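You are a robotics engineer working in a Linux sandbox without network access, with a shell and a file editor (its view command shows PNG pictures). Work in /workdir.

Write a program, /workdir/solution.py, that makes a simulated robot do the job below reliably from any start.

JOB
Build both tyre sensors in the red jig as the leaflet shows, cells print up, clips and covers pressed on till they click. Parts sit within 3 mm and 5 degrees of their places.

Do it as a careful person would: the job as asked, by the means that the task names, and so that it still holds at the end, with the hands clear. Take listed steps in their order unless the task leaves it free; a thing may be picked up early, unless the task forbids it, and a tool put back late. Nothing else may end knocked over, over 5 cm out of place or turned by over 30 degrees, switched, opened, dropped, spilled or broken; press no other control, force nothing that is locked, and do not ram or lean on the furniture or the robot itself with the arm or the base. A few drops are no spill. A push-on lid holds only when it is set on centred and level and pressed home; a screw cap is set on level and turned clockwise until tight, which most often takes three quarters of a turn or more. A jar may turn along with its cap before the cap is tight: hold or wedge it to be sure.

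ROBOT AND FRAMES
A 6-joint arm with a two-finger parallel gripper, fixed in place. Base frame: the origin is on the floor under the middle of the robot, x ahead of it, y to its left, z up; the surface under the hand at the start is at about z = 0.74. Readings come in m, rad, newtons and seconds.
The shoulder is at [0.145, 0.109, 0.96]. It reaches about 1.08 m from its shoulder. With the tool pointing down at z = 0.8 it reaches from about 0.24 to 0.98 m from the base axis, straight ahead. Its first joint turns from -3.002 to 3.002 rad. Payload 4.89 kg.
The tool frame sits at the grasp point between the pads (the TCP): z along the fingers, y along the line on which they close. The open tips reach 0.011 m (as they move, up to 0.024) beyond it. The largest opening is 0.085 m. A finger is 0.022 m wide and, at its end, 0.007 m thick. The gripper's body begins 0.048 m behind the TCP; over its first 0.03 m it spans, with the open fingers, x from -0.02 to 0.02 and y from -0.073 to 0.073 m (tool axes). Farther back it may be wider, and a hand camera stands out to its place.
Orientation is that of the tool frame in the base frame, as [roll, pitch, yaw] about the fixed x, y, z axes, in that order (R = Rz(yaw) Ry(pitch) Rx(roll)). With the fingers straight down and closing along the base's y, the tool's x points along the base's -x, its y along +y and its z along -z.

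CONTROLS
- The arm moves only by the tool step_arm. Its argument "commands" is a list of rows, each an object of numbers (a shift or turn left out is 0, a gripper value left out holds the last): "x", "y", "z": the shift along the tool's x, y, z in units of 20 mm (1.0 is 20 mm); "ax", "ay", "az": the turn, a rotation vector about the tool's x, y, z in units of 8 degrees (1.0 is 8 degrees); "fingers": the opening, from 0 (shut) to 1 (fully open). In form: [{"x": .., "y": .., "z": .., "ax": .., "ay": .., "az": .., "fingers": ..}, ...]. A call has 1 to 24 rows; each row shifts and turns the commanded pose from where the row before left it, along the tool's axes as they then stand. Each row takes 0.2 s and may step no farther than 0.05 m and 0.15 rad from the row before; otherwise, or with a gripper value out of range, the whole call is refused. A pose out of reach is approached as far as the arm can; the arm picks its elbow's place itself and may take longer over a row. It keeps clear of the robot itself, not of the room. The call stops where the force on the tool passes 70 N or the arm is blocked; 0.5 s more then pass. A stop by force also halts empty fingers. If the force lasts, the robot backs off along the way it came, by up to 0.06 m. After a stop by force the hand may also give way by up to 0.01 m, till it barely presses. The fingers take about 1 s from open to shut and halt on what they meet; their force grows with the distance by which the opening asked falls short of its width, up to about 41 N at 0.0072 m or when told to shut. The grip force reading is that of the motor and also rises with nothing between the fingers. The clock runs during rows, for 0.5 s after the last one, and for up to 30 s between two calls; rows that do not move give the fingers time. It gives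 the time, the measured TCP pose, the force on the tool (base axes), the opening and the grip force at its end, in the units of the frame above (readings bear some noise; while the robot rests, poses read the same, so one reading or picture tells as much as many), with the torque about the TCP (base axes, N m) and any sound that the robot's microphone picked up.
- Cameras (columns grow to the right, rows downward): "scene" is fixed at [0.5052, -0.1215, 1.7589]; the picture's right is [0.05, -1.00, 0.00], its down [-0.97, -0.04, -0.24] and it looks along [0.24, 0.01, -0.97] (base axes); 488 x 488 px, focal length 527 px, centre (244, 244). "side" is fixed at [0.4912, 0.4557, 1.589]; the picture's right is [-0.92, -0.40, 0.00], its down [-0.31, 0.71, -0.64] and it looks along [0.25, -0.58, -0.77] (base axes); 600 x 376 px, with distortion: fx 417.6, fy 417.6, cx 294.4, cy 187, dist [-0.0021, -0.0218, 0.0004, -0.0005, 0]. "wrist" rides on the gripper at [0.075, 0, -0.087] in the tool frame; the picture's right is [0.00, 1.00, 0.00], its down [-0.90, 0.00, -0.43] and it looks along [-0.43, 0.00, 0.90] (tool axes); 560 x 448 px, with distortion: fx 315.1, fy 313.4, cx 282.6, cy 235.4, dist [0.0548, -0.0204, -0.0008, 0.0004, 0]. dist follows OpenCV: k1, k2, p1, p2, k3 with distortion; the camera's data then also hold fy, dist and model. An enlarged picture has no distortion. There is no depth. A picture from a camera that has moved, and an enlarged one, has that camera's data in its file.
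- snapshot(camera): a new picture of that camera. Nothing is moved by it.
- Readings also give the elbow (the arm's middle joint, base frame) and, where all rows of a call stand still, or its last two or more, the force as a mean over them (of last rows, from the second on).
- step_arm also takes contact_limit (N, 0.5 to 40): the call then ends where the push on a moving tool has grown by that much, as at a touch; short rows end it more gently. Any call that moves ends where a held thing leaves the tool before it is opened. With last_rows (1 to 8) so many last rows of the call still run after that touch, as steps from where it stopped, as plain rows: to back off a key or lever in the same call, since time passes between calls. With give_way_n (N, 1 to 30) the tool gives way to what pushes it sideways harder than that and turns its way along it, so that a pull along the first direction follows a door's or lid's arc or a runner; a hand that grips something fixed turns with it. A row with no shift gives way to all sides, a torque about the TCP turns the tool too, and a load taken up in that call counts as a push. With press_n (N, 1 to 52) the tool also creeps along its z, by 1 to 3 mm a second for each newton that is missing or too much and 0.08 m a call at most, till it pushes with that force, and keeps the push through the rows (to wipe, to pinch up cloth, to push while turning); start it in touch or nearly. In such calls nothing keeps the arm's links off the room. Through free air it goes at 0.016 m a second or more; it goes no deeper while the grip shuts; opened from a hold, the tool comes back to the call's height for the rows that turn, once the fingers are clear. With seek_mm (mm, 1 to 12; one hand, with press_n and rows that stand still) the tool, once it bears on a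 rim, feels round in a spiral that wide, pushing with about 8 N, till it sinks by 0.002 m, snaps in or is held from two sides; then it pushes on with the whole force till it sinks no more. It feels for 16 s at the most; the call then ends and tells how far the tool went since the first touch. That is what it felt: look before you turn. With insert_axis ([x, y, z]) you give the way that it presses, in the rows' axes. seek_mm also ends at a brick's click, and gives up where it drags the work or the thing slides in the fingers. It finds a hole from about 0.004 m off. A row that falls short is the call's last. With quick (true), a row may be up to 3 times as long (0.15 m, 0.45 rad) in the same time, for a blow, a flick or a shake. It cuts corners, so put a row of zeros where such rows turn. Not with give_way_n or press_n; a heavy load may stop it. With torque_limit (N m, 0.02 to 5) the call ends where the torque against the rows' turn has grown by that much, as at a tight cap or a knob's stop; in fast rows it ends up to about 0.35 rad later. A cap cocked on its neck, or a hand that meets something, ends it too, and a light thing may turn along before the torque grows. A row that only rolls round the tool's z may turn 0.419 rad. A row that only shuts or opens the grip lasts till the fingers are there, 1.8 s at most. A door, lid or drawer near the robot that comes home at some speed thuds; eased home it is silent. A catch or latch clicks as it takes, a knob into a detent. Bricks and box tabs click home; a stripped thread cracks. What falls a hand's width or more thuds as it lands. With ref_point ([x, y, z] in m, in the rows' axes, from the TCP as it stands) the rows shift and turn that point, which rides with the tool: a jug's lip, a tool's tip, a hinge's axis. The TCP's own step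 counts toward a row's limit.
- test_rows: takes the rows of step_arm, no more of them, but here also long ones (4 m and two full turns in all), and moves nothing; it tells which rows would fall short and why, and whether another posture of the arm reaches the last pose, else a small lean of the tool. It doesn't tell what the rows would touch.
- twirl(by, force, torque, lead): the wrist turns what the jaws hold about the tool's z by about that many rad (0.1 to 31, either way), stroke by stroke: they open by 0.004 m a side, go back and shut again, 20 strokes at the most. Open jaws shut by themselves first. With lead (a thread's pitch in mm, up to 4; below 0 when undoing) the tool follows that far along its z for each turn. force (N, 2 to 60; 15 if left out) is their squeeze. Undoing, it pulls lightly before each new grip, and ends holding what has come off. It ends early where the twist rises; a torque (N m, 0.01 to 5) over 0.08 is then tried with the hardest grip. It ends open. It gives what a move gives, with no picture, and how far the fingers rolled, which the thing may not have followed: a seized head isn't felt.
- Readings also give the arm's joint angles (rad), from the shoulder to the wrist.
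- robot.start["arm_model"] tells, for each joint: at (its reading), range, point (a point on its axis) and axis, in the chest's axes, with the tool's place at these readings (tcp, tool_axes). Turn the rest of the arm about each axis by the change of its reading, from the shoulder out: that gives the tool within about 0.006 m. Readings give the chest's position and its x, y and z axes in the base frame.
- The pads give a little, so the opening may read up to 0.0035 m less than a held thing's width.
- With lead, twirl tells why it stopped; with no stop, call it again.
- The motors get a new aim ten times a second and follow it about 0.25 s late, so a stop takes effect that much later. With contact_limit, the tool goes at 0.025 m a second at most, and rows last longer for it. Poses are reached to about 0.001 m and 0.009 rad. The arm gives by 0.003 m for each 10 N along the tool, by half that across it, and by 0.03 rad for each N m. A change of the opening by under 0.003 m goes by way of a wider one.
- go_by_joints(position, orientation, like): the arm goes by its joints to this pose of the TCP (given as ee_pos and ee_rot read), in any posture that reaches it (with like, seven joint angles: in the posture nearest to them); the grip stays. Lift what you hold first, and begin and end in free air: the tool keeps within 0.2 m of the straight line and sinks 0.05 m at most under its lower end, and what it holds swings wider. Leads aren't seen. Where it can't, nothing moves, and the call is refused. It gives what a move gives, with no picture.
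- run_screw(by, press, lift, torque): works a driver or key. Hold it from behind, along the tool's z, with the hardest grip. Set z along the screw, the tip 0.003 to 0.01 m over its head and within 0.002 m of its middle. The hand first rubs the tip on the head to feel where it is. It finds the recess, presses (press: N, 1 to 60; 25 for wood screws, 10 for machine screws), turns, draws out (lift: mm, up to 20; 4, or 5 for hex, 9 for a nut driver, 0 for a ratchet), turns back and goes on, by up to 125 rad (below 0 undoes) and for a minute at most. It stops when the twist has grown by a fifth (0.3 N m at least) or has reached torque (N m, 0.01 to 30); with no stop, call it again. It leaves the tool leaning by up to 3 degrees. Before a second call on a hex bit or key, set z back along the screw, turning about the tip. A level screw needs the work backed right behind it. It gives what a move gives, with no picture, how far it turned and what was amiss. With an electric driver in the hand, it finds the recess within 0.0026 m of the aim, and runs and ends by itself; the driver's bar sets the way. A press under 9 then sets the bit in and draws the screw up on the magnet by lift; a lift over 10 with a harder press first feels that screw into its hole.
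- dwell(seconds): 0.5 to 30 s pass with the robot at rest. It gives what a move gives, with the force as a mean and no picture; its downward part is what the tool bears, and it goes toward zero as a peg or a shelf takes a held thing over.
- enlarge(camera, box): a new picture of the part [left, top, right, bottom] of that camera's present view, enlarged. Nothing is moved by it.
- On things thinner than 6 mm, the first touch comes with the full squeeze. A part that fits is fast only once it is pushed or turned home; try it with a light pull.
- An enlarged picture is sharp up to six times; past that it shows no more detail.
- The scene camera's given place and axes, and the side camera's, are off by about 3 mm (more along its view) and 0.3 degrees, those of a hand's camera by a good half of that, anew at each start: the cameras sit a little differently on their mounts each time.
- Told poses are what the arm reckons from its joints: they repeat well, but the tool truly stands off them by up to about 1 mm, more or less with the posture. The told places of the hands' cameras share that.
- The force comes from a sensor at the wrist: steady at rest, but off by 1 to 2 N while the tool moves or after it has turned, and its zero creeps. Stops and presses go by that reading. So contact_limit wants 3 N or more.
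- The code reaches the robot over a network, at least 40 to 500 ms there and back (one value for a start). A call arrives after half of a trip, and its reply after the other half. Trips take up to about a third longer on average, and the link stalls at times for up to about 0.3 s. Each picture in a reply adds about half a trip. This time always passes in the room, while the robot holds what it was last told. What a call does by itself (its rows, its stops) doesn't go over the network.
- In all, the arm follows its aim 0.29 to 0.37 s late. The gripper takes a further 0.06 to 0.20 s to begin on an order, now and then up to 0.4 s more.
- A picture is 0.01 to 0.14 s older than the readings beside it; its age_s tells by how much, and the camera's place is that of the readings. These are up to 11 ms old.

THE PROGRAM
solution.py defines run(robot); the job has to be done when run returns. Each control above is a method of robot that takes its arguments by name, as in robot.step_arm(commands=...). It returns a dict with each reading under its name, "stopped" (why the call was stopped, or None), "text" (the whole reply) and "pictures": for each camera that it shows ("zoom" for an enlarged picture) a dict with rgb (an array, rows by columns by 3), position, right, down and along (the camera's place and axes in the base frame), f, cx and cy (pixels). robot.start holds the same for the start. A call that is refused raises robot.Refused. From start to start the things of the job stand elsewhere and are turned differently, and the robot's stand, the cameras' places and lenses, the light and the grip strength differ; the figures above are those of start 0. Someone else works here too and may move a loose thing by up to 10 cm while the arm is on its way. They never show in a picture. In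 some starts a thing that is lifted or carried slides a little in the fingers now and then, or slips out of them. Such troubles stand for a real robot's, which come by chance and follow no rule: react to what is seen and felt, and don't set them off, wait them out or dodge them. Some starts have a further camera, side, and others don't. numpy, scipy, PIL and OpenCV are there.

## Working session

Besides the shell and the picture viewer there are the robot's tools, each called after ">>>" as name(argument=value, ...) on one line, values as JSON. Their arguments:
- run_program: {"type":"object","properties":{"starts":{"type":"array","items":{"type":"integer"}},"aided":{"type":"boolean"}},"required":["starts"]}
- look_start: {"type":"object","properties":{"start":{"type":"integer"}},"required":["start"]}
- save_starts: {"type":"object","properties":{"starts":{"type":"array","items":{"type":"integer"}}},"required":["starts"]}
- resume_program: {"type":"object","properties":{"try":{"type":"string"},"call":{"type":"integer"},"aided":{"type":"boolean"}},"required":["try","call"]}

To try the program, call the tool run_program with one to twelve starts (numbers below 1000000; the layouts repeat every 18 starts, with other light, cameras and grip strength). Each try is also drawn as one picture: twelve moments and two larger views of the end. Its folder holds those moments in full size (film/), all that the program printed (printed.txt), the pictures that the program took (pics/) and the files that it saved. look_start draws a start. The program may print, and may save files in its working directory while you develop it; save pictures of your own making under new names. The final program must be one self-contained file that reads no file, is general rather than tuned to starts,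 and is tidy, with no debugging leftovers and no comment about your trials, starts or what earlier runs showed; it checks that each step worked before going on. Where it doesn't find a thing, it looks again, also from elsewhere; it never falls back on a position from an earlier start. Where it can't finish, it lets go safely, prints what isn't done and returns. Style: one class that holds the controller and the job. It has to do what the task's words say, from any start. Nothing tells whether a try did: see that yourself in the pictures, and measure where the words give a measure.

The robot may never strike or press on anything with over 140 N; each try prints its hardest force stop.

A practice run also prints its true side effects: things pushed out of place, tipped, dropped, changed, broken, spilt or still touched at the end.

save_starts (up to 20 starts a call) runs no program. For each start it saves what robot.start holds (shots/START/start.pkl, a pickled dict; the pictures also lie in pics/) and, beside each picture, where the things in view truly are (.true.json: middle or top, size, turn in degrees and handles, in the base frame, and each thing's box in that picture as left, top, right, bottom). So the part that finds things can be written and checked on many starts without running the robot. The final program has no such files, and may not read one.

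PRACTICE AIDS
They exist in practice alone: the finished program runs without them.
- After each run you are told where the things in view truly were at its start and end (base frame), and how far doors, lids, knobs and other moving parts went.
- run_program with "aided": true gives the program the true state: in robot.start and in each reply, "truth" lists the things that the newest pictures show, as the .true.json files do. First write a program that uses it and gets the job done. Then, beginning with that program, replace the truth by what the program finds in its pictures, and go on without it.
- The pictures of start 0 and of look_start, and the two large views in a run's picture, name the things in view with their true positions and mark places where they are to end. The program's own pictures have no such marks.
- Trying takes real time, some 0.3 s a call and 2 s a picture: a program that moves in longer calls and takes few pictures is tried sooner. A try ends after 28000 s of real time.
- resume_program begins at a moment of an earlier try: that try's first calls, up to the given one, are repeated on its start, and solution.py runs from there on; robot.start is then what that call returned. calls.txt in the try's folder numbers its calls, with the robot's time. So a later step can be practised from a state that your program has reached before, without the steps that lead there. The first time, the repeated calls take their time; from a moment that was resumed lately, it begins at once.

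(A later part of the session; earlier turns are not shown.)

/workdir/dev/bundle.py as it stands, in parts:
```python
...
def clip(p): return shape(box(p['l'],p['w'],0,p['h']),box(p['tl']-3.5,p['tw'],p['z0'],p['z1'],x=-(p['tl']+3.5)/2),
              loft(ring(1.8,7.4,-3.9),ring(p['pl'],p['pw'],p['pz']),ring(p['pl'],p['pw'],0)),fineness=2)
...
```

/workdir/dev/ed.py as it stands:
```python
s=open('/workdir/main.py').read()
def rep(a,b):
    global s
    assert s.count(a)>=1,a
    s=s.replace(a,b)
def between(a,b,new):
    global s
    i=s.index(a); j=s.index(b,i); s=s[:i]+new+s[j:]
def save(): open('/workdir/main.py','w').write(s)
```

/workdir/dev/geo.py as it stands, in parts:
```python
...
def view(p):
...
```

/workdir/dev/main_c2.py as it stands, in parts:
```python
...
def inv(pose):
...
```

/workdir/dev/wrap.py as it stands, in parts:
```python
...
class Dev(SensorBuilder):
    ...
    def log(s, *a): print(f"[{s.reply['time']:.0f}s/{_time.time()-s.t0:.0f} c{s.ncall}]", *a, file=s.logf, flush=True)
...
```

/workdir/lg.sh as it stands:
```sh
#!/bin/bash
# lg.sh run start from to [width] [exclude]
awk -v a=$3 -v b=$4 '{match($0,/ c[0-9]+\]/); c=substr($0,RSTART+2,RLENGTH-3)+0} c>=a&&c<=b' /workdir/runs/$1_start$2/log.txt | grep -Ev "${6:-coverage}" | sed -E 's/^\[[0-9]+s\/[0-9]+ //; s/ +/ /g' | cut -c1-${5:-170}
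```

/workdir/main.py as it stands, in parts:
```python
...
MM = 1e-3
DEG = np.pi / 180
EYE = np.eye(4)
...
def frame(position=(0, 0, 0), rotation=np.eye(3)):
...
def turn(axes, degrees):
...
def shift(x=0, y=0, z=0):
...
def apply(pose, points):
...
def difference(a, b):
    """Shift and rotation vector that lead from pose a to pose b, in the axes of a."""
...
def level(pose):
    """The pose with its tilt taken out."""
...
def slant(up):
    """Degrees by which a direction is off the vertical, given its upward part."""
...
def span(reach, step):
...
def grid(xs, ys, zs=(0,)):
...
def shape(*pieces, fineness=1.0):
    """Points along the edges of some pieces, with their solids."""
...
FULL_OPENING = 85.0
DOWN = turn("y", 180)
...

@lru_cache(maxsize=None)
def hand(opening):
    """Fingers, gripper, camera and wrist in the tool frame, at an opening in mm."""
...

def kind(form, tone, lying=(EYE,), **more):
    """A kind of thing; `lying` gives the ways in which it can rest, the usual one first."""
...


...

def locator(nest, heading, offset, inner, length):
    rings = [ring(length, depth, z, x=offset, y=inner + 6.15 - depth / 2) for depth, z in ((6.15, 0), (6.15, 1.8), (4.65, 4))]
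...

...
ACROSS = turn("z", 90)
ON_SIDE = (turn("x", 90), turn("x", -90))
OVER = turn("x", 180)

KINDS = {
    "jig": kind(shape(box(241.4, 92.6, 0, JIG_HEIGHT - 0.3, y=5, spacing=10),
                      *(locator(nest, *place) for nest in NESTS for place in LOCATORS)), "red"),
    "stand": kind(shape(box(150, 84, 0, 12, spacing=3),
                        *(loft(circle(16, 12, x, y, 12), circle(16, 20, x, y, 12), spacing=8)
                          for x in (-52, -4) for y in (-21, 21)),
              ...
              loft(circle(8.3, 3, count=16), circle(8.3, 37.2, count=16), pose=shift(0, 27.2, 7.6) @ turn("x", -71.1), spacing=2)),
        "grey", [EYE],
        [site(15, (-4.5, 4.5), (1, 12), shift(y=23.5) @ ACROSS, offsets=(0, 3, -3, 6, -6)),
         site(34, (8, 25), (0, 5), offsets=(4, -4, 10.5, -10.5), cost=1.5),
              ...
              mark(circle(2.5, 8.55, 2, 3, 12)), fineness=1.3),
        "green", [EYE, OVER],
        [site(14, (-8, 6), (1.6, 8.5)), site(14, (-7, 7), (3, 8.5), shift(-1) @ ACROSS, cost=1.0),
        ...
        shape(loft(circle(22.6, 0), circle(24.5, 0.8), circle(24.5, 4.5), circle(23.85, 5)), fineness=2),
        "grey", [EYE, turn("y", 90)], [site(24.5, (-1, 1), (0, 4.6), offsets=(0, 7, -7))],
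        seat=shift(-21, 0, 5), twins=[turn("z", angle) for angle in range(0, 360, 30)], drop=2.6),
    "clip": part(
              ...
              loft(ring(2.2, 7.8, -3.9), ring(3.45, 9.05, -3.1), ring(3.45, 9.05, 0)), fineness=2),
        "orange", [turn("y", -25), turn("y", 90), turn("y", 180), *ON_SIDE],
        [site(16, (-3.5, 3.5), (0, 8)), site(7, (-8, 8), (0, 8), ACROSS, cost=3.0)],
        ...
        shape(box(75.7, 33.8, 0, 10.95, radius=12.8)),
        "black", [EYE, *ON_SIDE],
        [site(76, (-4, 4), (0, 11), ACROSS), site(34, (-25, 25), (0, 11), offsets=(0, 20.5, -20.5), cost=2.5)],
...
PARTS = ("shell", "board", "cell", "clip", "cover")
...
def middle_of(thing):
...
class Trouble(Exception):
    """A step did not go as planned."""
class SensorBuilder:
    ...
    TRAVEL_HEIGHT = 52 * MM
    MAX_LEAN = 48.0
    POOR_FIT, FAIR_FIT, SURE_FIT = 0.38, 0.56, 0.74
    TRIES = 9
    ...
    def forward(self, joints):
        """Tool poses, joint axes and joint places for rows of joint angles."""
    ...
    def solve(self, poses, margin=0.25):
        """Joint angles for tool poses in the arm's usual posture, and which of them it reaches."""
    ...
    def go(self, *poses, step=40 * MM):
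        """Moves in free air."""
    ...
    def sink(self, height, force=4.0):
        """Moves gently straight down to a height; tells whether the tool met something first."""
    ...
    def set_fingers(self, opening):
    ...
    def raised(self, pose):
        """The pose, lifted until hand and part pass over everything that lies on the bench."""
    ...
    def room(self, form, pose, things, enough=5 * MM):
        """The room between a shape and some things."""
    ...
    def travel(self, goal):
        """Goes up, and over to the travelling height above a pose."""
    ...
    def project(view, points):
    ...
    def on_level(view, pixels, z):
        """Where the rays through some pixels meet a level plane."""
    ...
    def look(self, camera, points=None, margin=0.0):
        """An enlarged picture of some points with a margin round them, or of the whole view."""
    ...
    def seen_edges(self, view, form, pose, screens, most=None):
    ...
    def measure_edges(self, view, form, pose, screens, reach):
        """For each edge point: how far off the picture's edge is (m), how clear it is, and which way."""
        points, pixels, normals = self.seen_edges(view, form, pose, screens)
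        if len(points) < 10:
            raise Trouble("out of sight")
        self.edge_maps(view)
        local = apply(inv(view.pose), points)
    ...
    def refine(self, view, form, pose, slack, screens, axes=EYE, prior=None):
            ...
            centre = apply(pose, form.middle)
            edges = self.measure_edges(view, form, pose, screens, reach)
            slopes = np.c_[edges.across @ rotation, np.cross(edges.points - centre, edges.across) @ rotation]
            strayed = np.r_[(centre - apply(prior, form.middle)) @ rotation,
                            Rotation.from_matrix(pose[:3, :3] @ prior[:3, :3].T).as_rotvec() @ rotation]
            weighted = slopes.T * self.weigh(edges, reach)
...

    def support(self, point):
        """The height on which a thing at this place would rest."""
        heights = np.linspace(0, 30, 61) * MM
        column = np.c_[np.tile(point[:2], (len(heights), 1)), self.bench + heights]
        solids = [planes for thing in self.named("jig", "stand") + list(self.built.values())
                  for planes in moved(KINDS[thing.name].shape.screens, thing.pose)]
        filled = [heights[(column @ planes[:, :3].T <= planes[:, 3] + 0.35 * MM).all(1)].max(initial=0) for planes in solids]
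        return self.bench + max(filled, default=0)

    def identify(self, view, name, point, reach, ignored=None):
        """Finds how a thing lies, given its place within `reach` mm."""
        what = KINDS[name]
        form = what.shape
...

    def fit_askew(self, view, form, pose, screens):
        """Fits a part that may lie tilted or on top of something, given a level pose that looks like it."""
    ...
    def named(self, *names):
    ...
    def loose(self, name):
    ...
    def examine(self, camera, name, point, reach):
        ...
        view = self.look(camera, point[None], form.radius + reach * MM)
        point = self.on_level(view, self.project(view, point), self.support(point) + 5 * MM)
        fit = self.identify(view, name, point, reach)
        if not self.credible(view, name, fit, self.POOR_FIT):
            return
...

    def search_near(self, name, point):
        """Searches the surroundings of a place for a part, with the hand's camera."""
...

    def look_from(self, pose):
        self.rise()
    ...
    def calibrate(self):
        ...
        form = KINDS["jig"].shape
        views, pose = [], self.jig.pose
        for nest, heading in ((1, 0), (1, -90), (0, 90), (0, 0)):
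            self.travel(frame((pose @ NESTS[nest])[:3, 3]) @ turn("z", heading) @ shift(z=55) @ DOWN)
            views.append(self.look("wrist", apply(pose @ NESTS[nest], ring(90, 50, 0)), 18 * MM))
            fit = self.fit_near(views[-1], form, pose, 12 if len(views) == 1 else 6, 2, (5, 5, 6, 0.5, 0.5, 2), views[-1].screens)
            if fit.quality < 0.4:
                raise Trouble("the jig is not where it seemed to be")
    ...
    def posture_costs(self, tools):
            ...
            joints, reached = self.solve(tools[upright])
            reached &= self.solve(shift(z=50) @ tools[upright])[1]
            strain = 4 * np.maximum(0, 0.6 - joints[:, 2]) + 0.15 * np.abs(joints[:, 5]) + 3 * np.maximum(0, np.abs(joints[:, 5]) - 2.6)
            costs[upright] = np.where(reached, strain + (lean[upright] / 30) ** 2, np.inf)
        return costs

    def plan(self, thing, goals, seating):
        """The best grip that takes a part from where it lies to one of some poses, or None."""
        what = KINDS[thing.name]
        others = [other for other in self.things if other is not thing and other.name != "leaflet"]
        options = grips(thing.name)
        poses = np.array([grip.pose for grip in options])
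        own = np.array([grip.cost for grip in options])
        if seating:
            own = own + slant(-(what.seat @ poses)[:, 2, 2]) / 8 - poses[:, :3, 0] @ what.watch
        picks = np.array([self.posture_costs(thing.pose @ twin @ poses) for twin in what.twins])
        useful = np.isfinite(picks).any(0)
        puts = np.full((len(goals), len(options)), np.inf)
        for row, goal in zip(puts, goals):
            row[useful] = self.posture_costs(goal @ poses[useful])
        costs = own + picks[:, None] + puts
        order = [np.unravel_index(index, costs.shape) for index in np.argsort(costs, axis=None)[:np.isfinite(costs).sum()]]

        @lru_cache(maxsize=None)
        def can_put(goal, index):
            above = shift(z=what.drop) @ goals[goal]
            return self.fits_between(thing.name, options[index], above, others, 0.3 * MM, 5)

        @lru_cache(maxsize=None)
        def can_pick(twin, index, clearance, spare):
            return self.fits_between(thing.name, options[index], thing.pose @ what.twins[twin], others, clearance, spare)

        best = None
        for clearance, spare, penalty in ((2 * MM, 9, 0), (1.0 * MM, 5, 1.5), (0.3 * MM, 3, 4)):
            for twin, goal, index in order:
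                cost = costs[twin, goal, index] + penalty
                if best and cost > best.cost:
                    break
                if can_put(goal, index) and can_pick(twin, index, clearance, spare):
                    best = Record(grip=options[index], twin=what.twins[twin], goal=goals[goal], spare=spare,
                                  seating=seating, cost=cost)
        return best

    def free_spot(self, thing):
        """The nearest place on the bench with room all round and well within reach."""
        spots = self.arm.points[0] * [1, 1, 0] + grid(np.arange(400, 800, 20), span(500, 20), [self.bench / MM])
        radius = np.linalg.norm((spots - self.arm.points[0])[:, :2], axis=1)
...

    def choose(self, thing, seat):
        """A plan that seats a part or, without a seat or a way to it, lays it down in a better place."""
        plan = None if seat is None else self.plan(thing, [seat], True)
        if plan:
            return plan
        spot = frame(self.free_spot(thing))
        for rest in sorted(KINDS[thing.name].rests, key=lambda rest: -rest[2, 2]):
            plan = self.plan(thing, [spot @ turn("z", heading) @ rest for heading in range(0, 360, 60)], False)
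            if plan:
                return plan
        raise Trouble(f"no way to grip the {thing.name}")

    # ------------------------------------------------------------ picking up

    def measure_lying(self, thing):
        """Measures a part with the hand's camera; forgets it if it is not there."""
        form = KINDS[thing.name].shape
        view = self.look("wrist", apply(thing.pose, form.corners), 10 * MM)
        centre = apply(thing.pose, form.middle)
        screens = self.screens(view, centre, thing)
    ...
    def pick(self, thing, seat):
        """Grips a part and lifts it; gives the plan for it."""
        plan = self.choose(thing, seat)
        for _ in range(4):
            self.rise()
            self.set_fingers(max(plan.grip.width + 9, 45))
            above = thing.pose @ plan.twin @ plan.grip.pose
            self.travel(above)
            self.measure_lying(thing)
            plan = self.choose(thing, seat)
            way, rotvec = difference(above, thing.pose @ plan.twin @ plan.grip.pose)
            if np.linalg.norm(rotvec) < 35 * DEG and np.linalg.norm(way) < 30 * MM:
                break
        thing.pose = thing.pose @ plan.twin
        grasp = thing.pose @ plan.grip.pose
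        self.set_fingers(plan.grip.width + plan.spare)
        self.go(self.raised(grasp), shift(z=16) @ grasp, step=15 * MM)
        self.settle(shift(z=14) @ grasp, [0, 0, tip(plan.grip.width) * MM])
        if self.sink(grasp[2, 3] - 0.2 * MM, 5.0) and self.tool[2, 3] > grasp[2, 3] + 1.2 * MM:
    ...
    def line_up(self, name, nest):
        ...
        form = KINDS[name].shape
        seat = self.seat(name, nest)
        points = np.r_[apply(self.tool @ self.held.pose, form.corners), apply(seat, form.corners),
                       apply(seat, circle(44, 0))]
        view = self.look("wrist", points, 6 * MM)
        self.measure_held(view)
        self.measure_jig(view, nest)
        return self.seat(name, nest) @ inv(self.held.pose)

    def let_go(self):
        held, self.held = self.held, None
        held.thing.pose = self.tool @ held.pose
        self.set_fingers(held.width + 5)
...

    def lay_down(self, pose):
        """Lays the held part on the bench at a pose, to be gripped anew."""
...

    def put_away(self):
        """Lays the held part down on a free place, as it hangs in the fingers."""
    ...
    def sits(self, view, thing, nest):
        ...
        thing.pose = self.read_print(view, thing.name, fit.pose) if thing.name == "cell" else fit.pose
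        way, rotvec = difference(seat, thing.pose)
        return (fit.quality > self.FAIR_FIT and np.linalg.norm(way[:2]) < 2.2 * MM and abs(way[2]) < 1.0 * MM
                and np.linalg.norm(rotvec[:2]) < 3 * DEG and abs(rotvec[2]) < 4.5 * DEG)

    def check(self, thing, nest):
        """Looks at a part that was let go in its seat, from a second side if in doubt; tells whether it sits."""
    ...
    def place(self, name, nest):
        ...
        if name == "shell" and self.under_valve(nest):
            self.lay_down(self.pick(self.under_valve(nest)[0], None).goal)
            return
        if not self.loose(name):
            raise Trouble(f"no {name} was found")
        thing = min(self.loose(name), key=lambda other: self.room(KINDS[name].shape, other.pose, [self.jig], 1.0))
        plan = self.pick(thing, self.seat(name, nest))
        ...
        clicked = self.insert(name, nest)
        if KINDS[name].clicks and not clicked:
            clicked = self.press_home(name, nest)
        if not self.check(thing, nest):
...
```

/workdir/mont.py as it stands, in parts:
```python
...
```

```bash
cd /workdir && ./lg.sh 017 8 30 44 150; echo; ./lg.sh 017 8 45 125 130 "coverage| mv|identify"; echo; ./lg.sh 017 4 190 208 200; echo;  ./lg.sh 017 6 103 135 130 "coverage| mv 2|identify (cell|cover|clip)"
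```

```text
c31] mv 14 [899.7 2.6 810.3] err [-0.27 -0.87 0.03] 0.23 F [-0.4, 0.3, -0.3] op 85.0 
c32] calib view 0.42 [898.8 5.8 752.5][ -0. -0. -90.2]
c32] calib view 0.9 [899.2 8.5 755.1][ -0. 0. -89.9]
c32] calib view 0.92 [900. 3.5 755.3][ -0.1 0. -90. ]
c32] calib view 0.86 [896.8 5.6 755.4][ -0.4 0.1 -89.9]
c32] calib [899.6 -50. 743.3][ 0. 0. -89.9] [0.43 1.83 0.75][-0.2 -0.01 -0.06]
c33] mv 2 [899.8 2.6 810.3] err [ 0.13 0.14 -0.27] 0.06 F [0.5, 0.3, -0.2] op 0.0 
c34] mv 13 [900.2 6.8 788.9] err [0.65 0.76 0.22] 0.34 F [-0.2, -0.4, -1.1] op 0.0 
c35] mv 7 {'contact_limit': 4.0} [900.1 6.7 775.8] err [-0.1 -0.1 4.12] 0.0 F [0.3, 0.3, -0.7] op 0.0 STOP
c36] mv 4 [899.4 6.7 816.1] err [-0.7 0. -0.31] 0.0 F [0.1, 0.0, -1.9] op 0.0 
c36] settle [899.6 -50. 739.4][ 0. 0. -89.9] from [897.3 -48.9 740. ][ -0. -0.1 -89.9] cam [0.43 0.16 4.26][-0.2 -0.01 -0.06]
c36] === PLACE shell 0
c36] plan shell seating w 34 tip [-15.9 0. 8.1][180. 39. 180.] spare 9 cost 6.7 t 1.0
c37] mv 2 [899.4 6.7 816.1] err [0. 0. 0.] 0.0 F [-0.1, 0.1, -2.2] op 45.6 
c38] mv 12 [1051.1 237.3 816.4] err [-0.06 -0.23 0.87] 0.19 F [-0.2, 0.0, 3.0] op 45.6 
c39] lying shell v28 q[0.83] [1080.2 250. 739.5][ 0. -0.3 25.2] moved [ 0.88 -1.08 0.14][-0.01 -0.26 -0.02]
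c39] plan shell seating w 34 tip [-15.9 0. 8.1][180. 39. 180.] spare 9 cost 6.8 t 0.6
c40] mv 2 [1051.1 237.2 816.6] err [ 0.05 0.15 -0.24] 0.09 F [-0.5, -0.2, 2.7] op 43.3 
c41] mv 5 [1052.5 237.1 781.9] err [0.19 0.21 0.15] 0.21 F [0.4, 0.4, 2.7] op 43.3 
c42] mv 7 {'contact_limit': 5.0} [1052.7 237.2 765.5] err [ 0.2 0.1 -0.05] 0.0 F [0.6, -0.7, 0.7] op 42.9 
c43] mv 2 [1052.6 237.2 765.4] err [-0.1 0. -0.1] 0.43 F [-0.6, -0.3, 0.3] op 0.0 
c44] mv 2 [1052.6 237.3 765.7] err [0. 0.1 0.3] 0.0 F [-0.5, -0.5, 0.0] op 43.3 
c44] TROUBLE the fingers missed the shell

c50] add stand [ 809.6 -308.5 739.4][ -0. 0.1 -99.3]
c50] add leaflet [1078.7 -195.5 739.4][0. 0. 6.4]
c51] add clip [772.5 -48. 743.4][ -0. -25. 161.6]
c52] add clip [ 810.6 -147.7 743.4][ -0. -24.9 -90.7]
c53] add cover [758.4 45. 739.4][-0.3 0. 2.5]
c54] add cover [794. 138.4 739.4][ 0.2 0. 32.6]
c55] add shell [1068.4 177.2 739.4][ 0. 0. 29.]
c56] add shell [845.7 279.5 739.4][ -0. -0. 115.3]
c57] print scene 37 0.206 True
c57] add cell [ 797.4 -253.8 759.4][0. 0. 0.]
c58] print scene 38 0.19 True
c58] add cell [ 838.9 -260.5 759.4][0. 0. 0.2]
c69] add board [ 831.1 -308. 759.4][ 0. 0. -99.2]
c70] add board [ 789.6 -301.2 759.4][ -0. 0. -99.1]
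c70] === PLACE shell 0
c70] plan shell seating w 34 tip [-15.9 0. 8.1][180. 39. 180.] spare 9 cost 6.7 t 0.7
c74] lying shell v51 q[0.83] [1069.9 177.2 739.5][ 0. -0.3 29. ] moved [ 1.32 -0.72 0.15][-0.02 -0.32 0.01]
c74] plan shell seating w 34 tip [-15.9 0. 8.1][180. 39. 180.] spare 9 cost 6.7 t 0.9
c83] TROUBLE the shell left the fingers
c88] add stand [ 809.6 -308.5 739.4][ -0. 0.1 -99.3]
c88] add leaflet [1079.9 -199.2 739.4][0. 0. 6.6]
c89] add clip [772.5 -48. 743.4][ -0. -25. 161.7]
c90] add clip [ 810.6 -147.7 743.4][ 0. -24.9 -90.7]
c91] add cover [794. 138.4 739.4][ 0.2 0. 32.6]
c92] add cover [758.4 45. 739.4][-0.3 0.1 2.5]
c93] add shell [845.7 279.5 739.4][ -0. -0. 115.3]
c94] add shell [1046.1 155.2 739.4][ 0. 0. 10.6]
c95] print scene 60 0.205 True
c95] add cell [ 797.4 -253.8 759.4][ 0. 0. -0.]
c96] print scene 61 0.195 True
c96] add cell [ 838.9 -260.5 759.4][0. 0. 0.]
c108] add board [ 831.1 -308. 759.4][ 0. 0. -99.2]
c109] add board [ 789.6 -301.2 759.4][ -0. 0. -99.1]
c109] === PLACE shell 0
c109] plan shell seating w 34 tip [26.3 0. 6.3][180. 26. 180.] spare 9 cost 4.2 t 0.6
c113] lying shell v75 q[0.84] [1046.9 154.5 739.2][ 0.1 -0. 10.7] moved [ 0.67 -0.76 -0.19][ 0.04 -0.02 0.04]
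c113] plan shell seating w 34 tip [26.3 0. 6.3][180. 26. 180.] spare 9 cost 4.3 t 0.8
c121] held shell v76 q[0.76, 0.76, 0.56] moved [-0.05 0.28 -1.06][ 0.27 -3.83 0.02]
c121] jig 76 [0.72] moved [ 0.39 -0.06 0.11][-0. -0.01 0.03] shell 
c124] held shell v77 q[0.79, 0.79, 0.79] moved [ 0.17 -0.02 -0.13][-0.09 -0.18 -0.03]
c124] jig 77 [0.9] moved [-0.54 0.1 -0.11][-0. -0. -0.01] shell 
c124] headroom 0.0

c190] mv 3 [700.9 -73. 791.8] err [-0.06 0.3 -0.29] 0.3 F [0.8, 0.5, -0.1] op 13.9 
c191] held board v59 q[0.92, 0.89, 0.88] moved [ 0.05 -0.07 -0.03][ 0. -0.14 -0.15]
c191] jig 59 [0.86, 0.82] moved [-0.01 0.17 0.04][ 0. -0. -0.01] shell [ 0. -0. 0.][ 0. -0. 0.01]
c191] headroom 0.0
c192] mv 3 [700.7 -72.4 789. ] err [-0.51 0.67 -0.65] 0.16 F [1.1, 0.8, -0.3] op 13.9 
c193] mv 3 [701.8 -72.7 789.8] err [0.55 0.39 0.15] 0.11 F [0.9, 0.1, -0.5] op 13.9 
c194] mv 3 [700.6 -73.5 789.7] err [-0.6 -0.41 0.05] 0.11 F [0.9, 0.4, -0.6] op 13.9 
c195] mv 3 [701.5 -73.3 789.4] err [ 0.25 -0.21 -0.25] 0.11 F [1.3, 0.9, -0.8] op 13.9 
c196] mv 3 {'contact_limit': 4.0} [701.5 -73.7 787.6] err [ 0. -0.4 5.45] 0.11 F [-0.7, -0.7, 0.8] op 13.9 STOP
c197] mv 2 [701.5 -72.8 792.6] err [0.31 0.51 0.45] 0.24 F [-0.6, -0.6, 0.0] op 13.9 
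c198] held board v60 q[0.92, 0.92, 0.91] moved [-0.01 -0.01 0.02][-0.04 0.09 -0.08]
c198] jig 60 [0.87, 0.83] moved [ 0.12 0.07 -0.02][ 0. -0. -0.] shell [ 0.02 -0. -0. ][ 0. -0. 0.02]
c198] headroom 0.0
c199] mv 3 [701.4 -72.7 789.5] err [ 0.09 0.76 -0.12] 0.15 F [-0.8, -0.7, 0.5] op 13.9 
c200] mv 3 [700.5 -73.7 789.5] err [-0.85 -0.21 -0.12] 0.0 F [-0.6, -0.8, 0.5] op 13.9 
c201] mv 3 [701.3 -73.7 789.4] err [-0.05 -0.21 -0.22] 0.0 F [-0.7, -0.4, 0.7] op 13.9 
c202] mv 3 {'contact_limit': 4.0} [701.4 -73.6 787.9] err [0.1 0.1 5.78] 0.11 F [0.7, 1.3, 0.4] op 13.9 STOP
c203] mv 10 {'press_n': 8.0, 'seek_mm': 3} [702. -71.9 785.2] err [ 0.6 1.7 -2.7] 1.11 F [-0.6, -0.5, 0.0] op 13.9 the tool went since the first touch: [0.0002, 0.0017, -0.0026] | stopped in row 10: i
c204] mv 8 {'press_n': 1.5} [702. -71.9 785.1] err [ 0. 0. -0.1] 0.17 F [-0.5, 0.2, 1.9] op 13.9 
c204] LETGO board [ 0.51 1.89 -0.01]
c205] mv 2 [702. -71.8 784.1] err [ 0. 0.1 -1. ] 0.0 F [0.2, -0.1, 0.2] op 18.8 
c206] mv 3 [702.3 -72. 816.2] err [ 0.3 -0.2 -0.12] 0.0 F [0.4, -0.4, -0.2] op 18.8 
c207] mv 2 [702.4 -72.1 816. ] err [ 0.1 -0.1 -0.2] 0.17 F [-0.2, -0.7, -0.3] op 60.0 
c208] jig 61 [0.86, 0.85] moved [-0.18 -0.06 -0.13][-0. 0. 0.05] shell [-0.02 -0.01 -0. ][0. 0. 0.06]
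c208] CHECK board 1 True v61 q[0.91] [-0.66 0.71 0. ][-0.4 0.79 -0.95]
c208] === PLACE cell 1
c208] plan cell seating w 24.5 tip [0. 0. 1.1][180. 0. 180.] spare 9 cost -2.7 t 1.9

c103] mv 3 [ 721.9 -349.5 801.6] err [-0.7 0.3 -0.24] 0.0 F [-0.7, -0.4, 1.2] op 23.0 
c104] mv 3 [ 722.6 -350.1 801.9] err [-0. -0.3 0.06] 0.0 F [-0.6, -0.5, 1.2] op 23.0 
c105] mv 6 {'contact_limit': 5.0} [ 722.8 -349.9 788.1] err [0.2 0.2 0.46] 0.0 F [-0.1, -0.1, 0.1] op 23.0 
c107] mv 3 [ 722.7 -349.6 819.5] err [-0.1 0.3 -0.69] 0.0 F [-0.1, -0.2, -0.5] op 14.0 
c108] mv 9 [ 800.5 -111.2 820.7] err [ 0.03 -0.18 0.48] 0.14 F [0.3, 0.0, 0.2] op 0.0 stopped in row 9: the held thing left the to
c108] TROUBLE the board left the fingers
c110] mv 17 [ 330. -321.2 991. ] err [0.13 0.54 0.77] 0.11 F [0.2, 0.5, -0.6] op 85.0 
c112] identify stand scene v44 q[0.82, 0.6, 0.6] [ 704.5 -362.6 740.3][ -0.1 -0.1 -67.6]
c112] add stand [ 704.5 -362.6 740.3][ -0.1 -0.1 -67.6]
c112] add leaflet [988.3 -99.6 740.2][0. 0. 2.3]
c113] add clip [ 868.6 -311.7 744.2][ -0. -25. 163.8]
c114] add clip [ 675.4 -242.6 744.2][ 0. -25. -92.3]
c115] add cover [680.1 -34.9 740.2][ 0.2 0. -17.7]
c116] add cover [686.3 70.3 740.3][ -0.2 0. -110.6]
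c117] print scene 49 0.164 True
c117] add cell [ 665.3 -322.6 760.2][ 0. 0. -0.1]
c118] print scene 50 0.161 True
c118] add cell [ 704.2 -306.5 760.2][0. 0. 0.1]
c120] identify board scene v52 q[0.9, 0.89, 0.87, 0.71] [ 683.6 -367. 760.2][ 0. 0. -67.9]
c120] add board [ 683.6 -367. 760.2][ 0. 0. -67.9]
c133] identify stand scene v64 q[0.83, 0.61, 0.34] [ 704.6 -362.6 740.2][ -0.1 -0.1 -67.6]
c133] add stand [ 704.6 -362.6 740.2][ -0.1 -0.1 -67.6]
c133] add leaflet [ 988.8 -107.2 740.2][0. 0. 2.4]
c134] add clip [ 868.6 -311.7 744.2][ -0. -25. 163.8]
c135] add clip [ 675.4 -242.5 744.2][ 0. -25.1 -92.3]
```

```bash
cd /workdir && cat > dev/tab.py <<'E'
import sys,re,glob,numpy as np
np.set_printoptions(precision=2,suppress=True,linewidth=200)
rows={}
for pat in sys.argv[1:]:
  for f in sorted(glob.glob(f'/workdir/runs/{pat}_start*/log.txt')):
    let=None; n=0; seek=0; hd=None
    for l in open(f):
        if '=== PLACE' in l: n=0; seek=0
        if 'headroom' in l: n+=1; hd=l.split()[-1]
        if 'seek_mm' in l: seek+=1
        m=re.search(r'LETGO (\w+) \[(.*)\]',l)
        if m: let=np.array(m[2].split(),float)
        m=re.search(r'CHECK (\w+) (\d) (\w+) v\d+ q\[([\d.]+).*\] \[(.*)\]\[(.*)\]',l)
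        if m and let is not None:
            w=np.array(m[5].split(),float); a=np.array([-let[1],let[0]])
            rows.setdefault(m[1],[]).append((f.split('/')[3],a,w[:2],w[:2]-a,let[2],hd,n,seek)); let=None
for k,r in rows.items():
    d=np.array([x[3] for x in r if not x[7]]); print(k,len(r),'final-aim mean',d.mean(0),'sd',d.std(0),'max',np.abs(d).max(0),'z',np.array([x[4] for x in r]).mean().round(2),np.array([x[4] for x in r]).std().round(2),'retries',sum(x[6]>1 for x in r))
    if k in sys.argv:
        for x in r: print('  ',*x)
E
python3 dev/tab.py 016 017 board
```

```text
shell 20 final-aim mean [-0.02 -0.06] sd [0.21 0.26] max [0.48 0.66] z -0.13 0.31 retries 1
board 18 final-aim mean [ 0.06 -0.21] sd [0.52 0.47] max [1.14 0.78] z 0.16 0.23 retries 6
   016_start0 [-0.2  -0.08] [-0.58 -0.33] [-0.38 -0.25] 0.39 0.75 1 0
   016_start0 [0.52 0.35] [-0.12 -0.18] [-0.64 -0.53] 0.35 0.0 1 0
   016_start1 [ 0.66 -2.1 ] [ 0.46 -0.44] [-0.2   1.66] -0.1 0.75 2 1
   016_start1 [ 0.1  -0.39] [0.26 0.1 ] [0.16 0.49] 0.43 0.0 2 0
   016_start2 [0.64 0.71] [0.23 0.  ] [-0.41 -0.71] -0.04 0.0 1 0
   016_start2 [0.43 0.42] [ 0.37 -0.2 ] [-0.06 -0.62] 0.15 0.5 1 0
   016_start3 [-0.47 -0.01] [0.24 0.24] [0.71 0.25] -0.09 0.25 1 0
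   016_start3 [-0.68 -0.32] [0.16 0.08] [0.84 0.4 ] 0.25 0.0 2 0
   017_start12 [ 0.   -0.01] [-0.43  0.34] [-0.43  0.35] 0.5 0.75 2 0
   017_start12 [-0.62 -0.18] [0.02 0.34] [0.64 0.52] 0.42 0.25 1 0
   017_start17 [0.16 0.16] [ 0.01 -0.16] [-0.15 -0.32] 0.31 0.25 1 0
   017_start17 [0.43 0.23] [ 0.01 -0.45] [-0.42 -0.68] -0.25 0.0 1 0
   017_start4 [-0.35  0.05] [0.79 0.22] [1.14 0.17] 0.49 0.0 2 0
   017_start4 [-1.89  0.51] [-0.66  0.71] [1.23 0.2 ] -0.01 0.0 2 1
   017_start5 [0.37 0.57] [ 0.09 -0.21] [-0.28 -0.78] -0.11 0.0 1 0
   017_start5 [0.79 0.26] [ 0.42 -0.36] [-0.37 -0.62] 0.08 0.25 1 0
   017_start8 [-0.33  0.55] [0.07 0.02] [ 0.4  -0.53] 0.08 1.0 1 0
   017_start8 [0.08 0.32] [ 0.24 -0.12] [ 0.16 -0.44] 0.06 0.0 1 0
cell 18 final-aim mean [-0.1 -0. ] sd [0.48 0.62] max [1.27 1.03] z 1.28 0.6 retries 0
clip 17 final-aim mean [ 0.06 -0.05] sd [0.3  0.47] max [0.66 0.97] z 0.09 0.47 retries 0
cover 16 final-aim mean [-0.16 -0.26] sd [0.35 0.42] max [0.98 1.27] z -0.35 0.89 retries 0
```

```bash
cd /workdir && python3 mont.py pics/a.png 2 0.7 runs/017_start4/v/058.jpg runs/017_start4/v/059.jpg runs/017_start4/v/061.jpg runs/017_start6/v/062.jpg; ./lg.sh 017 6 120 132 130 "coverage| mv"
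```

```text
c120] identify board scene v52 q[0.9, 0.89, 0.87, 0.71] [ 683.6 -367. 760.2][ 0. 0. -67.9]
c120] add board [ 683.6 -367. 760.2][ 0. 0. -67.9]
```

View /workdir/pics/a.png

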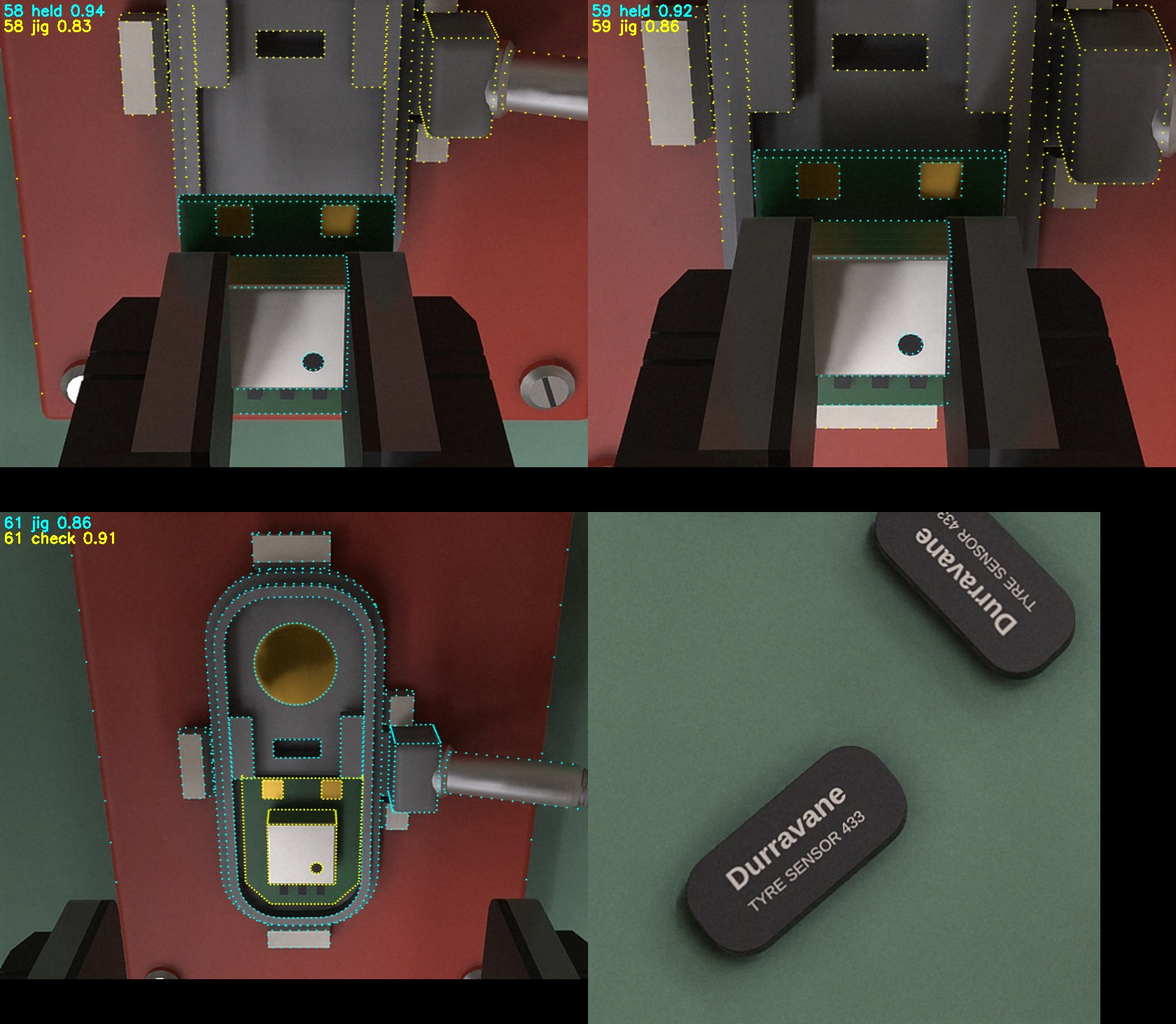

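```bash
cd /workdir && python3 - <<'E'
import sys; sys.path.insert(0,'dev')
from ed import *
import ed
between('''def kind(form, tone''','''def locator(''','''def tilts(axis, *angles):
    return [turn(axis, angle) for angle in angles]


def grounded(form, rotations):
    """Poses of a shape, turned in some ways, with its middle over the origin and its lowest point at zero."""
    return [frame([*-apply(rotation, form.middle)[:2], -apply(rotation, form.corners)[:, 2].min()]) @ rotation
            for rotation in rotations]


def kind(form, tone, lying=(EYE,), **more):
    """A kind of thing; `lying` gives the ways in which it can rest, the usual one first."""
    return Record(shape=form, tone=tone, rests=grounded(form, lying), **more)


def part(form, tone, lying, tipping, sites, seat, twins=(EYE,), drop=0.0, lead=3.0, clicks=False, watch=(0, 0, 0)):
    """A part of the sensor.

    tipping: tilts from which it tips into its usual rest; seat: its pose in the shell; twins: turns that
    leave it as it is; drop: mm it may be let go above its seat; lead: mm above its seat at which it first
    meets something; clicks: whether it snaps in; watch: towards the side of it that the hand's camera
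    sees best, longer the more that matters.
    """
    return kind(form, tone, lying, tipping=grounded(form, tipping), sites=sites, seat=seat, twins=twins, drop=drop,
                lead=lead, clicks=clicks, watch=np.array(watch))


''')
rep('''ON_SIDE = (turn("x", 90), turn("x", -90))
OVER = turn("x", 180)
''','')
rep('''        "grey", [EYE],
''','''        "grey", tilts("x", 0, 168.5), tilts("x", -55, -30, 30, 55),
''')
rep('''"green", [EYE, OVER],''','''"green", tilts("x", 0, 180), tilts("x", -60, -35, 35, 60) + tilts("y", -62, -35, 35, 62),''')
rep('''"grey", [EYE, turn("y", 90)], [site''','''"grey", tilts("y", 0, 90), tilts("x", -68, -40, 40, 68), [site''')
rep('''twins=[turn("z", angle) for angle in range(0, 360, 30)]''','''twins=tilts("z", *range(0, 360, 30))''')
rep('''"orange", [turn("y", -25), turn("y", 90), turn("y", 180), *ON_SIDE],''','''"orange", tilts("y", -25, 90, 180) + tilts("x", 90, -90), tilts("y", -75, -50, -10),''')
rep('''"black", [EYE, *ON_SIDE],''','''"black", tilts("x", 0, 90, -90), tilts("x", -50, -25, 25, 50),''')
rep('''    MAX_LEAN = 48.0
''','''    MAX_LEAN = 66.0
''')
# out of sight
rep('''        if len(points) < 10:
            raise Trouble("out of sight")
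''','''        if len(points) < 10:
            return None
''')
rep('''which way."""
        points, pixels, normals = self.seen_edges(view, form, pose, screens)''','''which way; or None."""
        points, pixels, normals = self.seen_edges(view, form, pose, screens)''')
rep('''            edges = self.measure_edges(view, form, pose, screens, reach)
            slopes''','''            edges = self.measure_edges(view, form, pose, screens, reach)
            if edges is None:
                return Record(pose=pose, quality=0.0)
            slopes''')
# identify
between('''    def identify(''','''    def fit_askew(''','''    def sighted(self, view, point, rise):
        """Where the line of sight through a point first comes within `rise` of something to rest on."""
        spots = self.on_level(view, self.project(view, point), self.bench + rise + np.arange(30, -1, -1)[:, None] * MM)
        spot = next(spot for spot in spots if self.support(spot) > spot[2] - rise - 0.9 * MM)
        return self.on_level(view, self.project(view, point), self.support(spot) + rise)

    def identify(self, view, name, point, reach, ignored=None):
        """Finds how a thing lies, given its place within `reach` mm."""
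        what = KINDS[name]
        form = what.shape
        screens = self.screens(view, point, ignored)
        height = self.support(point) if name in PARTS else self.bench
        step = float(np.clip(form.radius / MM / 16, 1.0, 3.0))
        angle = step * 1.3 * MM / form.radius / DEG
        offsets = grid(span(reach, step), span(reach, step))
        fits = []
        for rest in what.rests:
            round_one = name == "cell" and rest[2, 2] > 0.9
            starts = [frame([*point[:2], height]) @ turn("z", heading) @ rest
                      for heading in ([0] if round_one else np.arange(0, 360, angle))]
            for pose in self.search(view, form, starts, offsets, 0.8 * step * MM, screens, keep=3):
                if name in PARTS:
                    middle = apply(pose, form.middle)
                    pose = frame(self.sighted(view, middle, middle[2] - height) - middle) @ pose
                fits.append(self.fit_near(view, form, pose, min(4, 1.2 * step), 0 if round_one else angle,
                                          (5, 5, 0.5, 0.5, 0.5, 5), screens))
                fits[-1].quality -= 0.03 * (rest is not what.rests[0])
        fits.sort(key=lambda fit: -fit.quality)
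        if name in PARTS and view.camera == "wrist" and fits and fits[0].quality < self.SURE_FIT:
            fits += [self.fit_askew(view, form, fit.pose, screens) for fit in fits[:4]]
        return max(fits, key=lambda fit: fit.quality, default=Record(pose=None, quality=0.0))

''')
rep('''        point = self.on_level(view, self.project(view, point), self.support(point) + 5 * MM)
        fit = self.identify(view, name, point, reach)
''','''        fit = self.identify(view, name, self.sighted(view, point, 5 * MM), reach)
''')
between('''    def support(self''','''    def sighted(''','''    def support(self, point):
        """The height on which a thing at this place would rest."""
        heights = np.linspace(0, 30, 61) * MM
        column = np.c_[np.tile(point[:2], (len(heights), 1)), self.bench + heights]
        filled = np.zeros(len(heights), bool)
        for thing in self.named("jig", "stand") + list(self.built.values()):
            local = apply(inv(thing.pose), column)
            for planes in KINDS[thing.name].shape.screens:
                filled |= (local @ planes[:, :3].T <= planes[:, 3] + 0.35 * MM).all(1)
        return self.bench + heights[filled].max(initial=0)

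''')
between('''    def search_near(''','''    def look_from(''','''    def viewpoint(self, point):
        """A tool pose from which the hand's camera overlooks a place."""
        spot = frame([*point[:2], self.bench + 15 * MM])
        tools = np.array([spot @ turn("z", heading) @ turn("y", lean) @ shift(z=65) @ DOWN
                          for heading in range(0, 360, 45) for lean in (0, -20, -40)])
        costs = self.posture_costs(tools)
        for index in np.argsort(costs)[:np.isfinite(costs).sum()]:
            if self.room(hand(FULL_OPENING), tools[index], self.named("leaflet"), 0.02) > 0.01:
                return tools[index]
        return None

    def search_near(self, name, point):
        """Searches the surroundings of a place for a part, with the hand's camera."""
        pose = self.viewpoint(point)
        if pose is not None:
            self.look_from(pose)
            self.find_parts(self.look("wrist"))
            if self.missing(name):
                self.examine("wrist", name, point, 50 if name == "cell" else 25)

''')
rep('''            fit = self.fit_near(views[-1], form, pose, 12 if len(views) == 1 else 6, 2, (5, 5, 6, 0.5, 0.5, 2), views[-1].screens)
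''','''            fit = max((self.fit_near(views[-1], form, shift(z=rise) @ pose, reach, 2, (5, 5, 6, 0.5, 0.5, 2), views[-1].screens)
                       for rise in rises), key=lambda one: one.quality)
            reach, rises = 6, (0,)
''')
rep('''        views, pose = [], self.jig.pose
''','''        views, pose, reach, rises = [], self.jig.pose, 12, (-5, 0, 5)
''')
rep('''            reached &= self.solve(shift(z=50) @ tools[upright])[1]
''','''            reached &= self.solve(shift(z=50) @ tools[upright])[1]
            reached &= self.forward(joints)[2][:, 2:5, 2].min(1) > self.bench + 0.11
''')
between('''    def plan(self''','''    def free_spot(''','''    def plan(self, thing, goals, seating):
        """The best grip that takes a part from where it lies to one of some poses, or None."""
        what = KINDS[thing.name]
        others = [other for other in self.things if other is not thing and other.name != "leaflet"]
        options = grips(thing.name)
        poses = np.array([grip.pose for grip in options])
        picks = np.array([self.posture_costs(thing.pose @ twin @ poses) for twin in what.twins])
        useful = np.flatnonzero(np.isfinite(picks).any(0))
        puts = np.full((len(goals), len(options)), np.inf)
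        drops = np.full(puts.shape, what.drop)
        for goal, put, drop in zip(goals, puts, drops):
            tools = goal @ poses[useful]
            if seating:
                put[useful] = slant(-tools[:, 2, 2]) / 8 - poses[useful, :3, 0] @ what.watch
            else:
                lowest = [(hand(options[index].width).corners @ tool[2, :3]).min() + tool[2, 3] for index, tool in zip(useful, tools)]
                drop[useful] = np.maximum(0, (self.bench - np.array(lowest)) / MM + 1.5)
                put[useful] = np.where(drop[useful] < 28, drop[useful] / 6 + askew(thing.name, goal) / 25, np.inf)
                tools[:, 2, 3] += drop[useful] * MM
            put[useful] += self.posture_costs(tools)
        costs = np.array([grip.cost for grip in options]) + picks[:, None] + puts
        order = zip(*np.unravel_index(np.argsort(costs, axis=None)[:np.isfinite(costs).sum()], costs.shape))

        @lru_cache(maxsize=None)
        def can_put(goal, index):
            above = shift(z=drops[goal, index]) @ goals[goal]
            return self.fits_between(thing.name, options[index], above, others, 0.3 * MM, 5)

        @lru_cache(maxsize=None)
        def pick_room(twin, index):
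            """The widest spare opening (mm) with which the fingers reach the part, and what a narrow one costs."""
            found = None
            for clearance, spare, penalty in ((0.3 * MM, 3, 4), (1.0 * MM, 5, 1.5), (2 * MM, 9, 0)):
                if not self.fits_between(thing.name, options[index], thing.pose @ what.twins[twin], others, clearance, spare):
                    break
                found = spare, penalty
            return found

        best = None
        for twin, goal, index in order:
            if best and costs[twin, goal, index] > best.cost:
                break
            if pick_room(twin, index) and can_put(goal, index):
                spare, penalty = pick_room(twin, index)
                if best is None or costs[twin, goal, index] + penalty < best.cost:
                    best = Record(grip=options[index], twin=what.twins[twin], goal=goals[goal], drop=drops[goal, index],
                                  spare=spare, seating=seating, cost=costs[twin, goal, index] + penalty)
        return best

''')
between('''    def choose(self''','''    # ------------------------------------------------------------ picking up''','''    def choose(self, thing, seat):
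        """A plan that seats a part or, where that cannot be done well, lays it down in a better way; or None."""
        what = KINDS[thing.name]
        direct = None if seat is None else self.plan(thing, [seat], True)
        if direct and direct.cost < min(grip.cost for grip in grips(thing.name)) + 7:
            return direct
        spot = self.free_spot(thing)
        off = askew(thing.name, thing.pose)
        if direct and off < 10 and np.linalg.norm((spot - middle_of(thing))[:2]) < 35 * MM:
            return direct
        halfway = [rest for rest in what.rests[1:] if askew(thing.name, rest) < off - 30]
        for attitudes in (what.rests[:1] + (what.tipping if off > 30 else []), halfway):
            goals = [frame(spot) @ turn("z", heading) @ attitude for heading in range(0, 360, 60) for attitude in attitudes]
            detour = self.plan(thing, goals, False) if goals else None
            if detour:
                return direct if direct and direct.cost < detour.cost + 3 else detour
        return direct

''')
rep('''@lru_cache(maxsize=None)
def grips(name):''','''def askew(name, pose):
    """Degrees by which a pose is tilted from the usual rest."""
    return slant(pose[2, :3] @ KINDS[name].rests[0][2, :3])


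@lru_cache(maxsize=None)
def grips(name):''')
between('''        plan = self.choose(thing, seat)
        for _ in range(4):''','''        thing.pose = thing.pose @ plan.twin
''','''        plan = self.choose(thing, seat)
        for _ in range(4):
            above = thing.pose @ plan.twin @ plan.grip.pose if plan else self.viewpoint(middle_of(thing))
            if above is None:
                raise Trouble(f"the {thing.name} is out of reach")
            self.rise()
            self.set_fingers(max(plan.grip.width + 9, 45) if plan else FULL_OPENING)
            self.travel(above)
            self.measure_lying(thing)
            plan = self.choose(thing, seat)
            if plan is None:
                raise Trouble(f"no way to grip the {thing.name}")
            way, rotvec = difference(above, thing.pose @ plan.twin @ plan.grip.pose)
            if np.linalg.norm(rotvec) < 20 * DEG and np.linalg.norm(way) < 30 * MM:
                break
''')
rep('''        self.go(self.raised(grasp), shift(z=16) @ grasp, step=15 * MM)
''','''        self.travel(grasp)
        self.go(shift(z=16) @ grasp, step=15 * MM)
''')
between('''    def lay_down(self''','''    def put_away(''','''    def lay_down(self, plan):
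        """Lays the held part on the bench, to be gripped anew, and looks how it came to lie."""
        thing = self.held.thing
        goal = shift(z=plan.drop) @ plan.goal @ plan.grip.pose
        self.travel(goal)
        self.go(shift(z=12) @ goal, step=15 * MM)
        self.sink(goal[2, 3] - (0 if plan.drop > 2 else 3 * MM))
        self.let_go()
        self.lose(thing)
        self.search_near(*self.hints.pop(0))
        if self.missing(thing.name):
            raise Trouble(f"the {thing.name} did not stay where it was laid")

''')
rep('''            self.lay_down(self.pick(self.under_valve(nest)[0], None).goal)
''','''            self.lay_down(self.pick(self.under_valve(nest)[0], None))
''')
between('''        thing = min(self.loose(name), key''','''        if KINDS[name].clicks and not clicked:
            clicked = self.press_home''','''        seat = self.seat(name, nest)
        thing = min(self.loose(name), key=lambda other: (self.room(KINDS[name].shape, other.pose, [self.jig], 1.0) // 0.01,
                                                         np.linalg.norm(other.pose[:3, 3] - seat[:3, 3])))
        clicked = False
        if not self.is_in(thing, seat, 2.0):
            plan = self.pick(thing, seat)
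            if not plan.seating:
                self.lay_down(plan)
                return
            clicked = self.insert(name, nest)
''')
between('''        way, rotvec = difference(seat, thing.pose)
        return (fit''','''    def check(self''','''        return fit.quality > self.FAIR_FIT and self.is_in(thing, seat)

    @staticmethod
    def is_in(thing, seat, slack=1.0):
        """Whether a part, as last seen, is in a seat."""
        way, _ = difference(seat, thing.pose)
        spin = min(np.linalg.norm(difference(seat, level(thing.pose) @ twin)[1]) for twin in KINDS[thing.name].twins)
        return (np.linalg.norm(way[:2]) < 2.2 * MM * slack and abs(way[2]) < 1.0 * MM * slack
                and slant(thing.pose[2, 2]) < 3 * slack and (thing.name == "cell" or spin < 4.5 * DEG * slack))

''')
rep('''        way, _ = difference(seat, thing.pose)
        spin = min(np.linalg.norm(difference(seat, level(thing.pose) @ twin)[1]) for twin in KINDS[thing.name].twins)
        return (np.linalg.norm(way[:2]) < 2.2 * MM * slack and abs(way[2]) < 1.0 * MM * slack
                and slant(thing.pose[2, 2]) < 3 * slack and (thing.name == "cell" or spin < 4.5 * DEG * slack))
''','''        way, rotvec = difference(seat, thing.pose)
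        return (np.linalg.norm(way[:2]) < 2.2 * MM * slack and abs(way[2]) < 1.0 * MM * slack
                and slant(thing.pose[2, 2]) < 3 * slack and (thing.name == "cell" or abs(rotvec[2]) < 4.5 * DEG * slack))
''')
ed.save()
E
grep -n "OVER\b\|ON_SIDE" main.py; sed -n '/    def place(self/,/    def take_stock/p' main.py
```

```text
    def place(self, name, nest):
        """One try at a step of the leaflet; it may go into moving a part to where it can be gripped better."""
        if name == "shell" and self.under_valve(nest):
            self.lay_down(self.pick(self.under_valve(nest)[0], None))
            return
        if not self.loose(name):
            raise Trouble(f"no {name} was found")
        seat = self.seat(name, nest)
        thing = min(self.loose(name), key=lambda other: (self.room(KINDS[name].shape, other.pose, [self.jig], 1.0) // 0.01,
                                                         np.linalg.norm(other.pose[:3, 3] - seat[:3, 3])))
        clicked = False
        if not self.is_in(thing, seat, 2.0):
            plan = self.pick(thing, seat)
            if not plan.seating:
                self.lay_down(plan)
                return
            clicked = self.insert(name, nest)
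        if KINDS[name].clicks and not clicked:
            clicked = self.press_home(name, nest)
        if not self.check(thing, nest):
            if not clicked:
                self.lose(thing)
                raise Trouble(f"the {name} does not sit right")
            thing.pose = self.seat(name, nest)
        thing.seated, thing.doubtful = True, KINDS[name].clicks and not clicked
        self.built[name, nest] = thing

    def take_stock(self):
```

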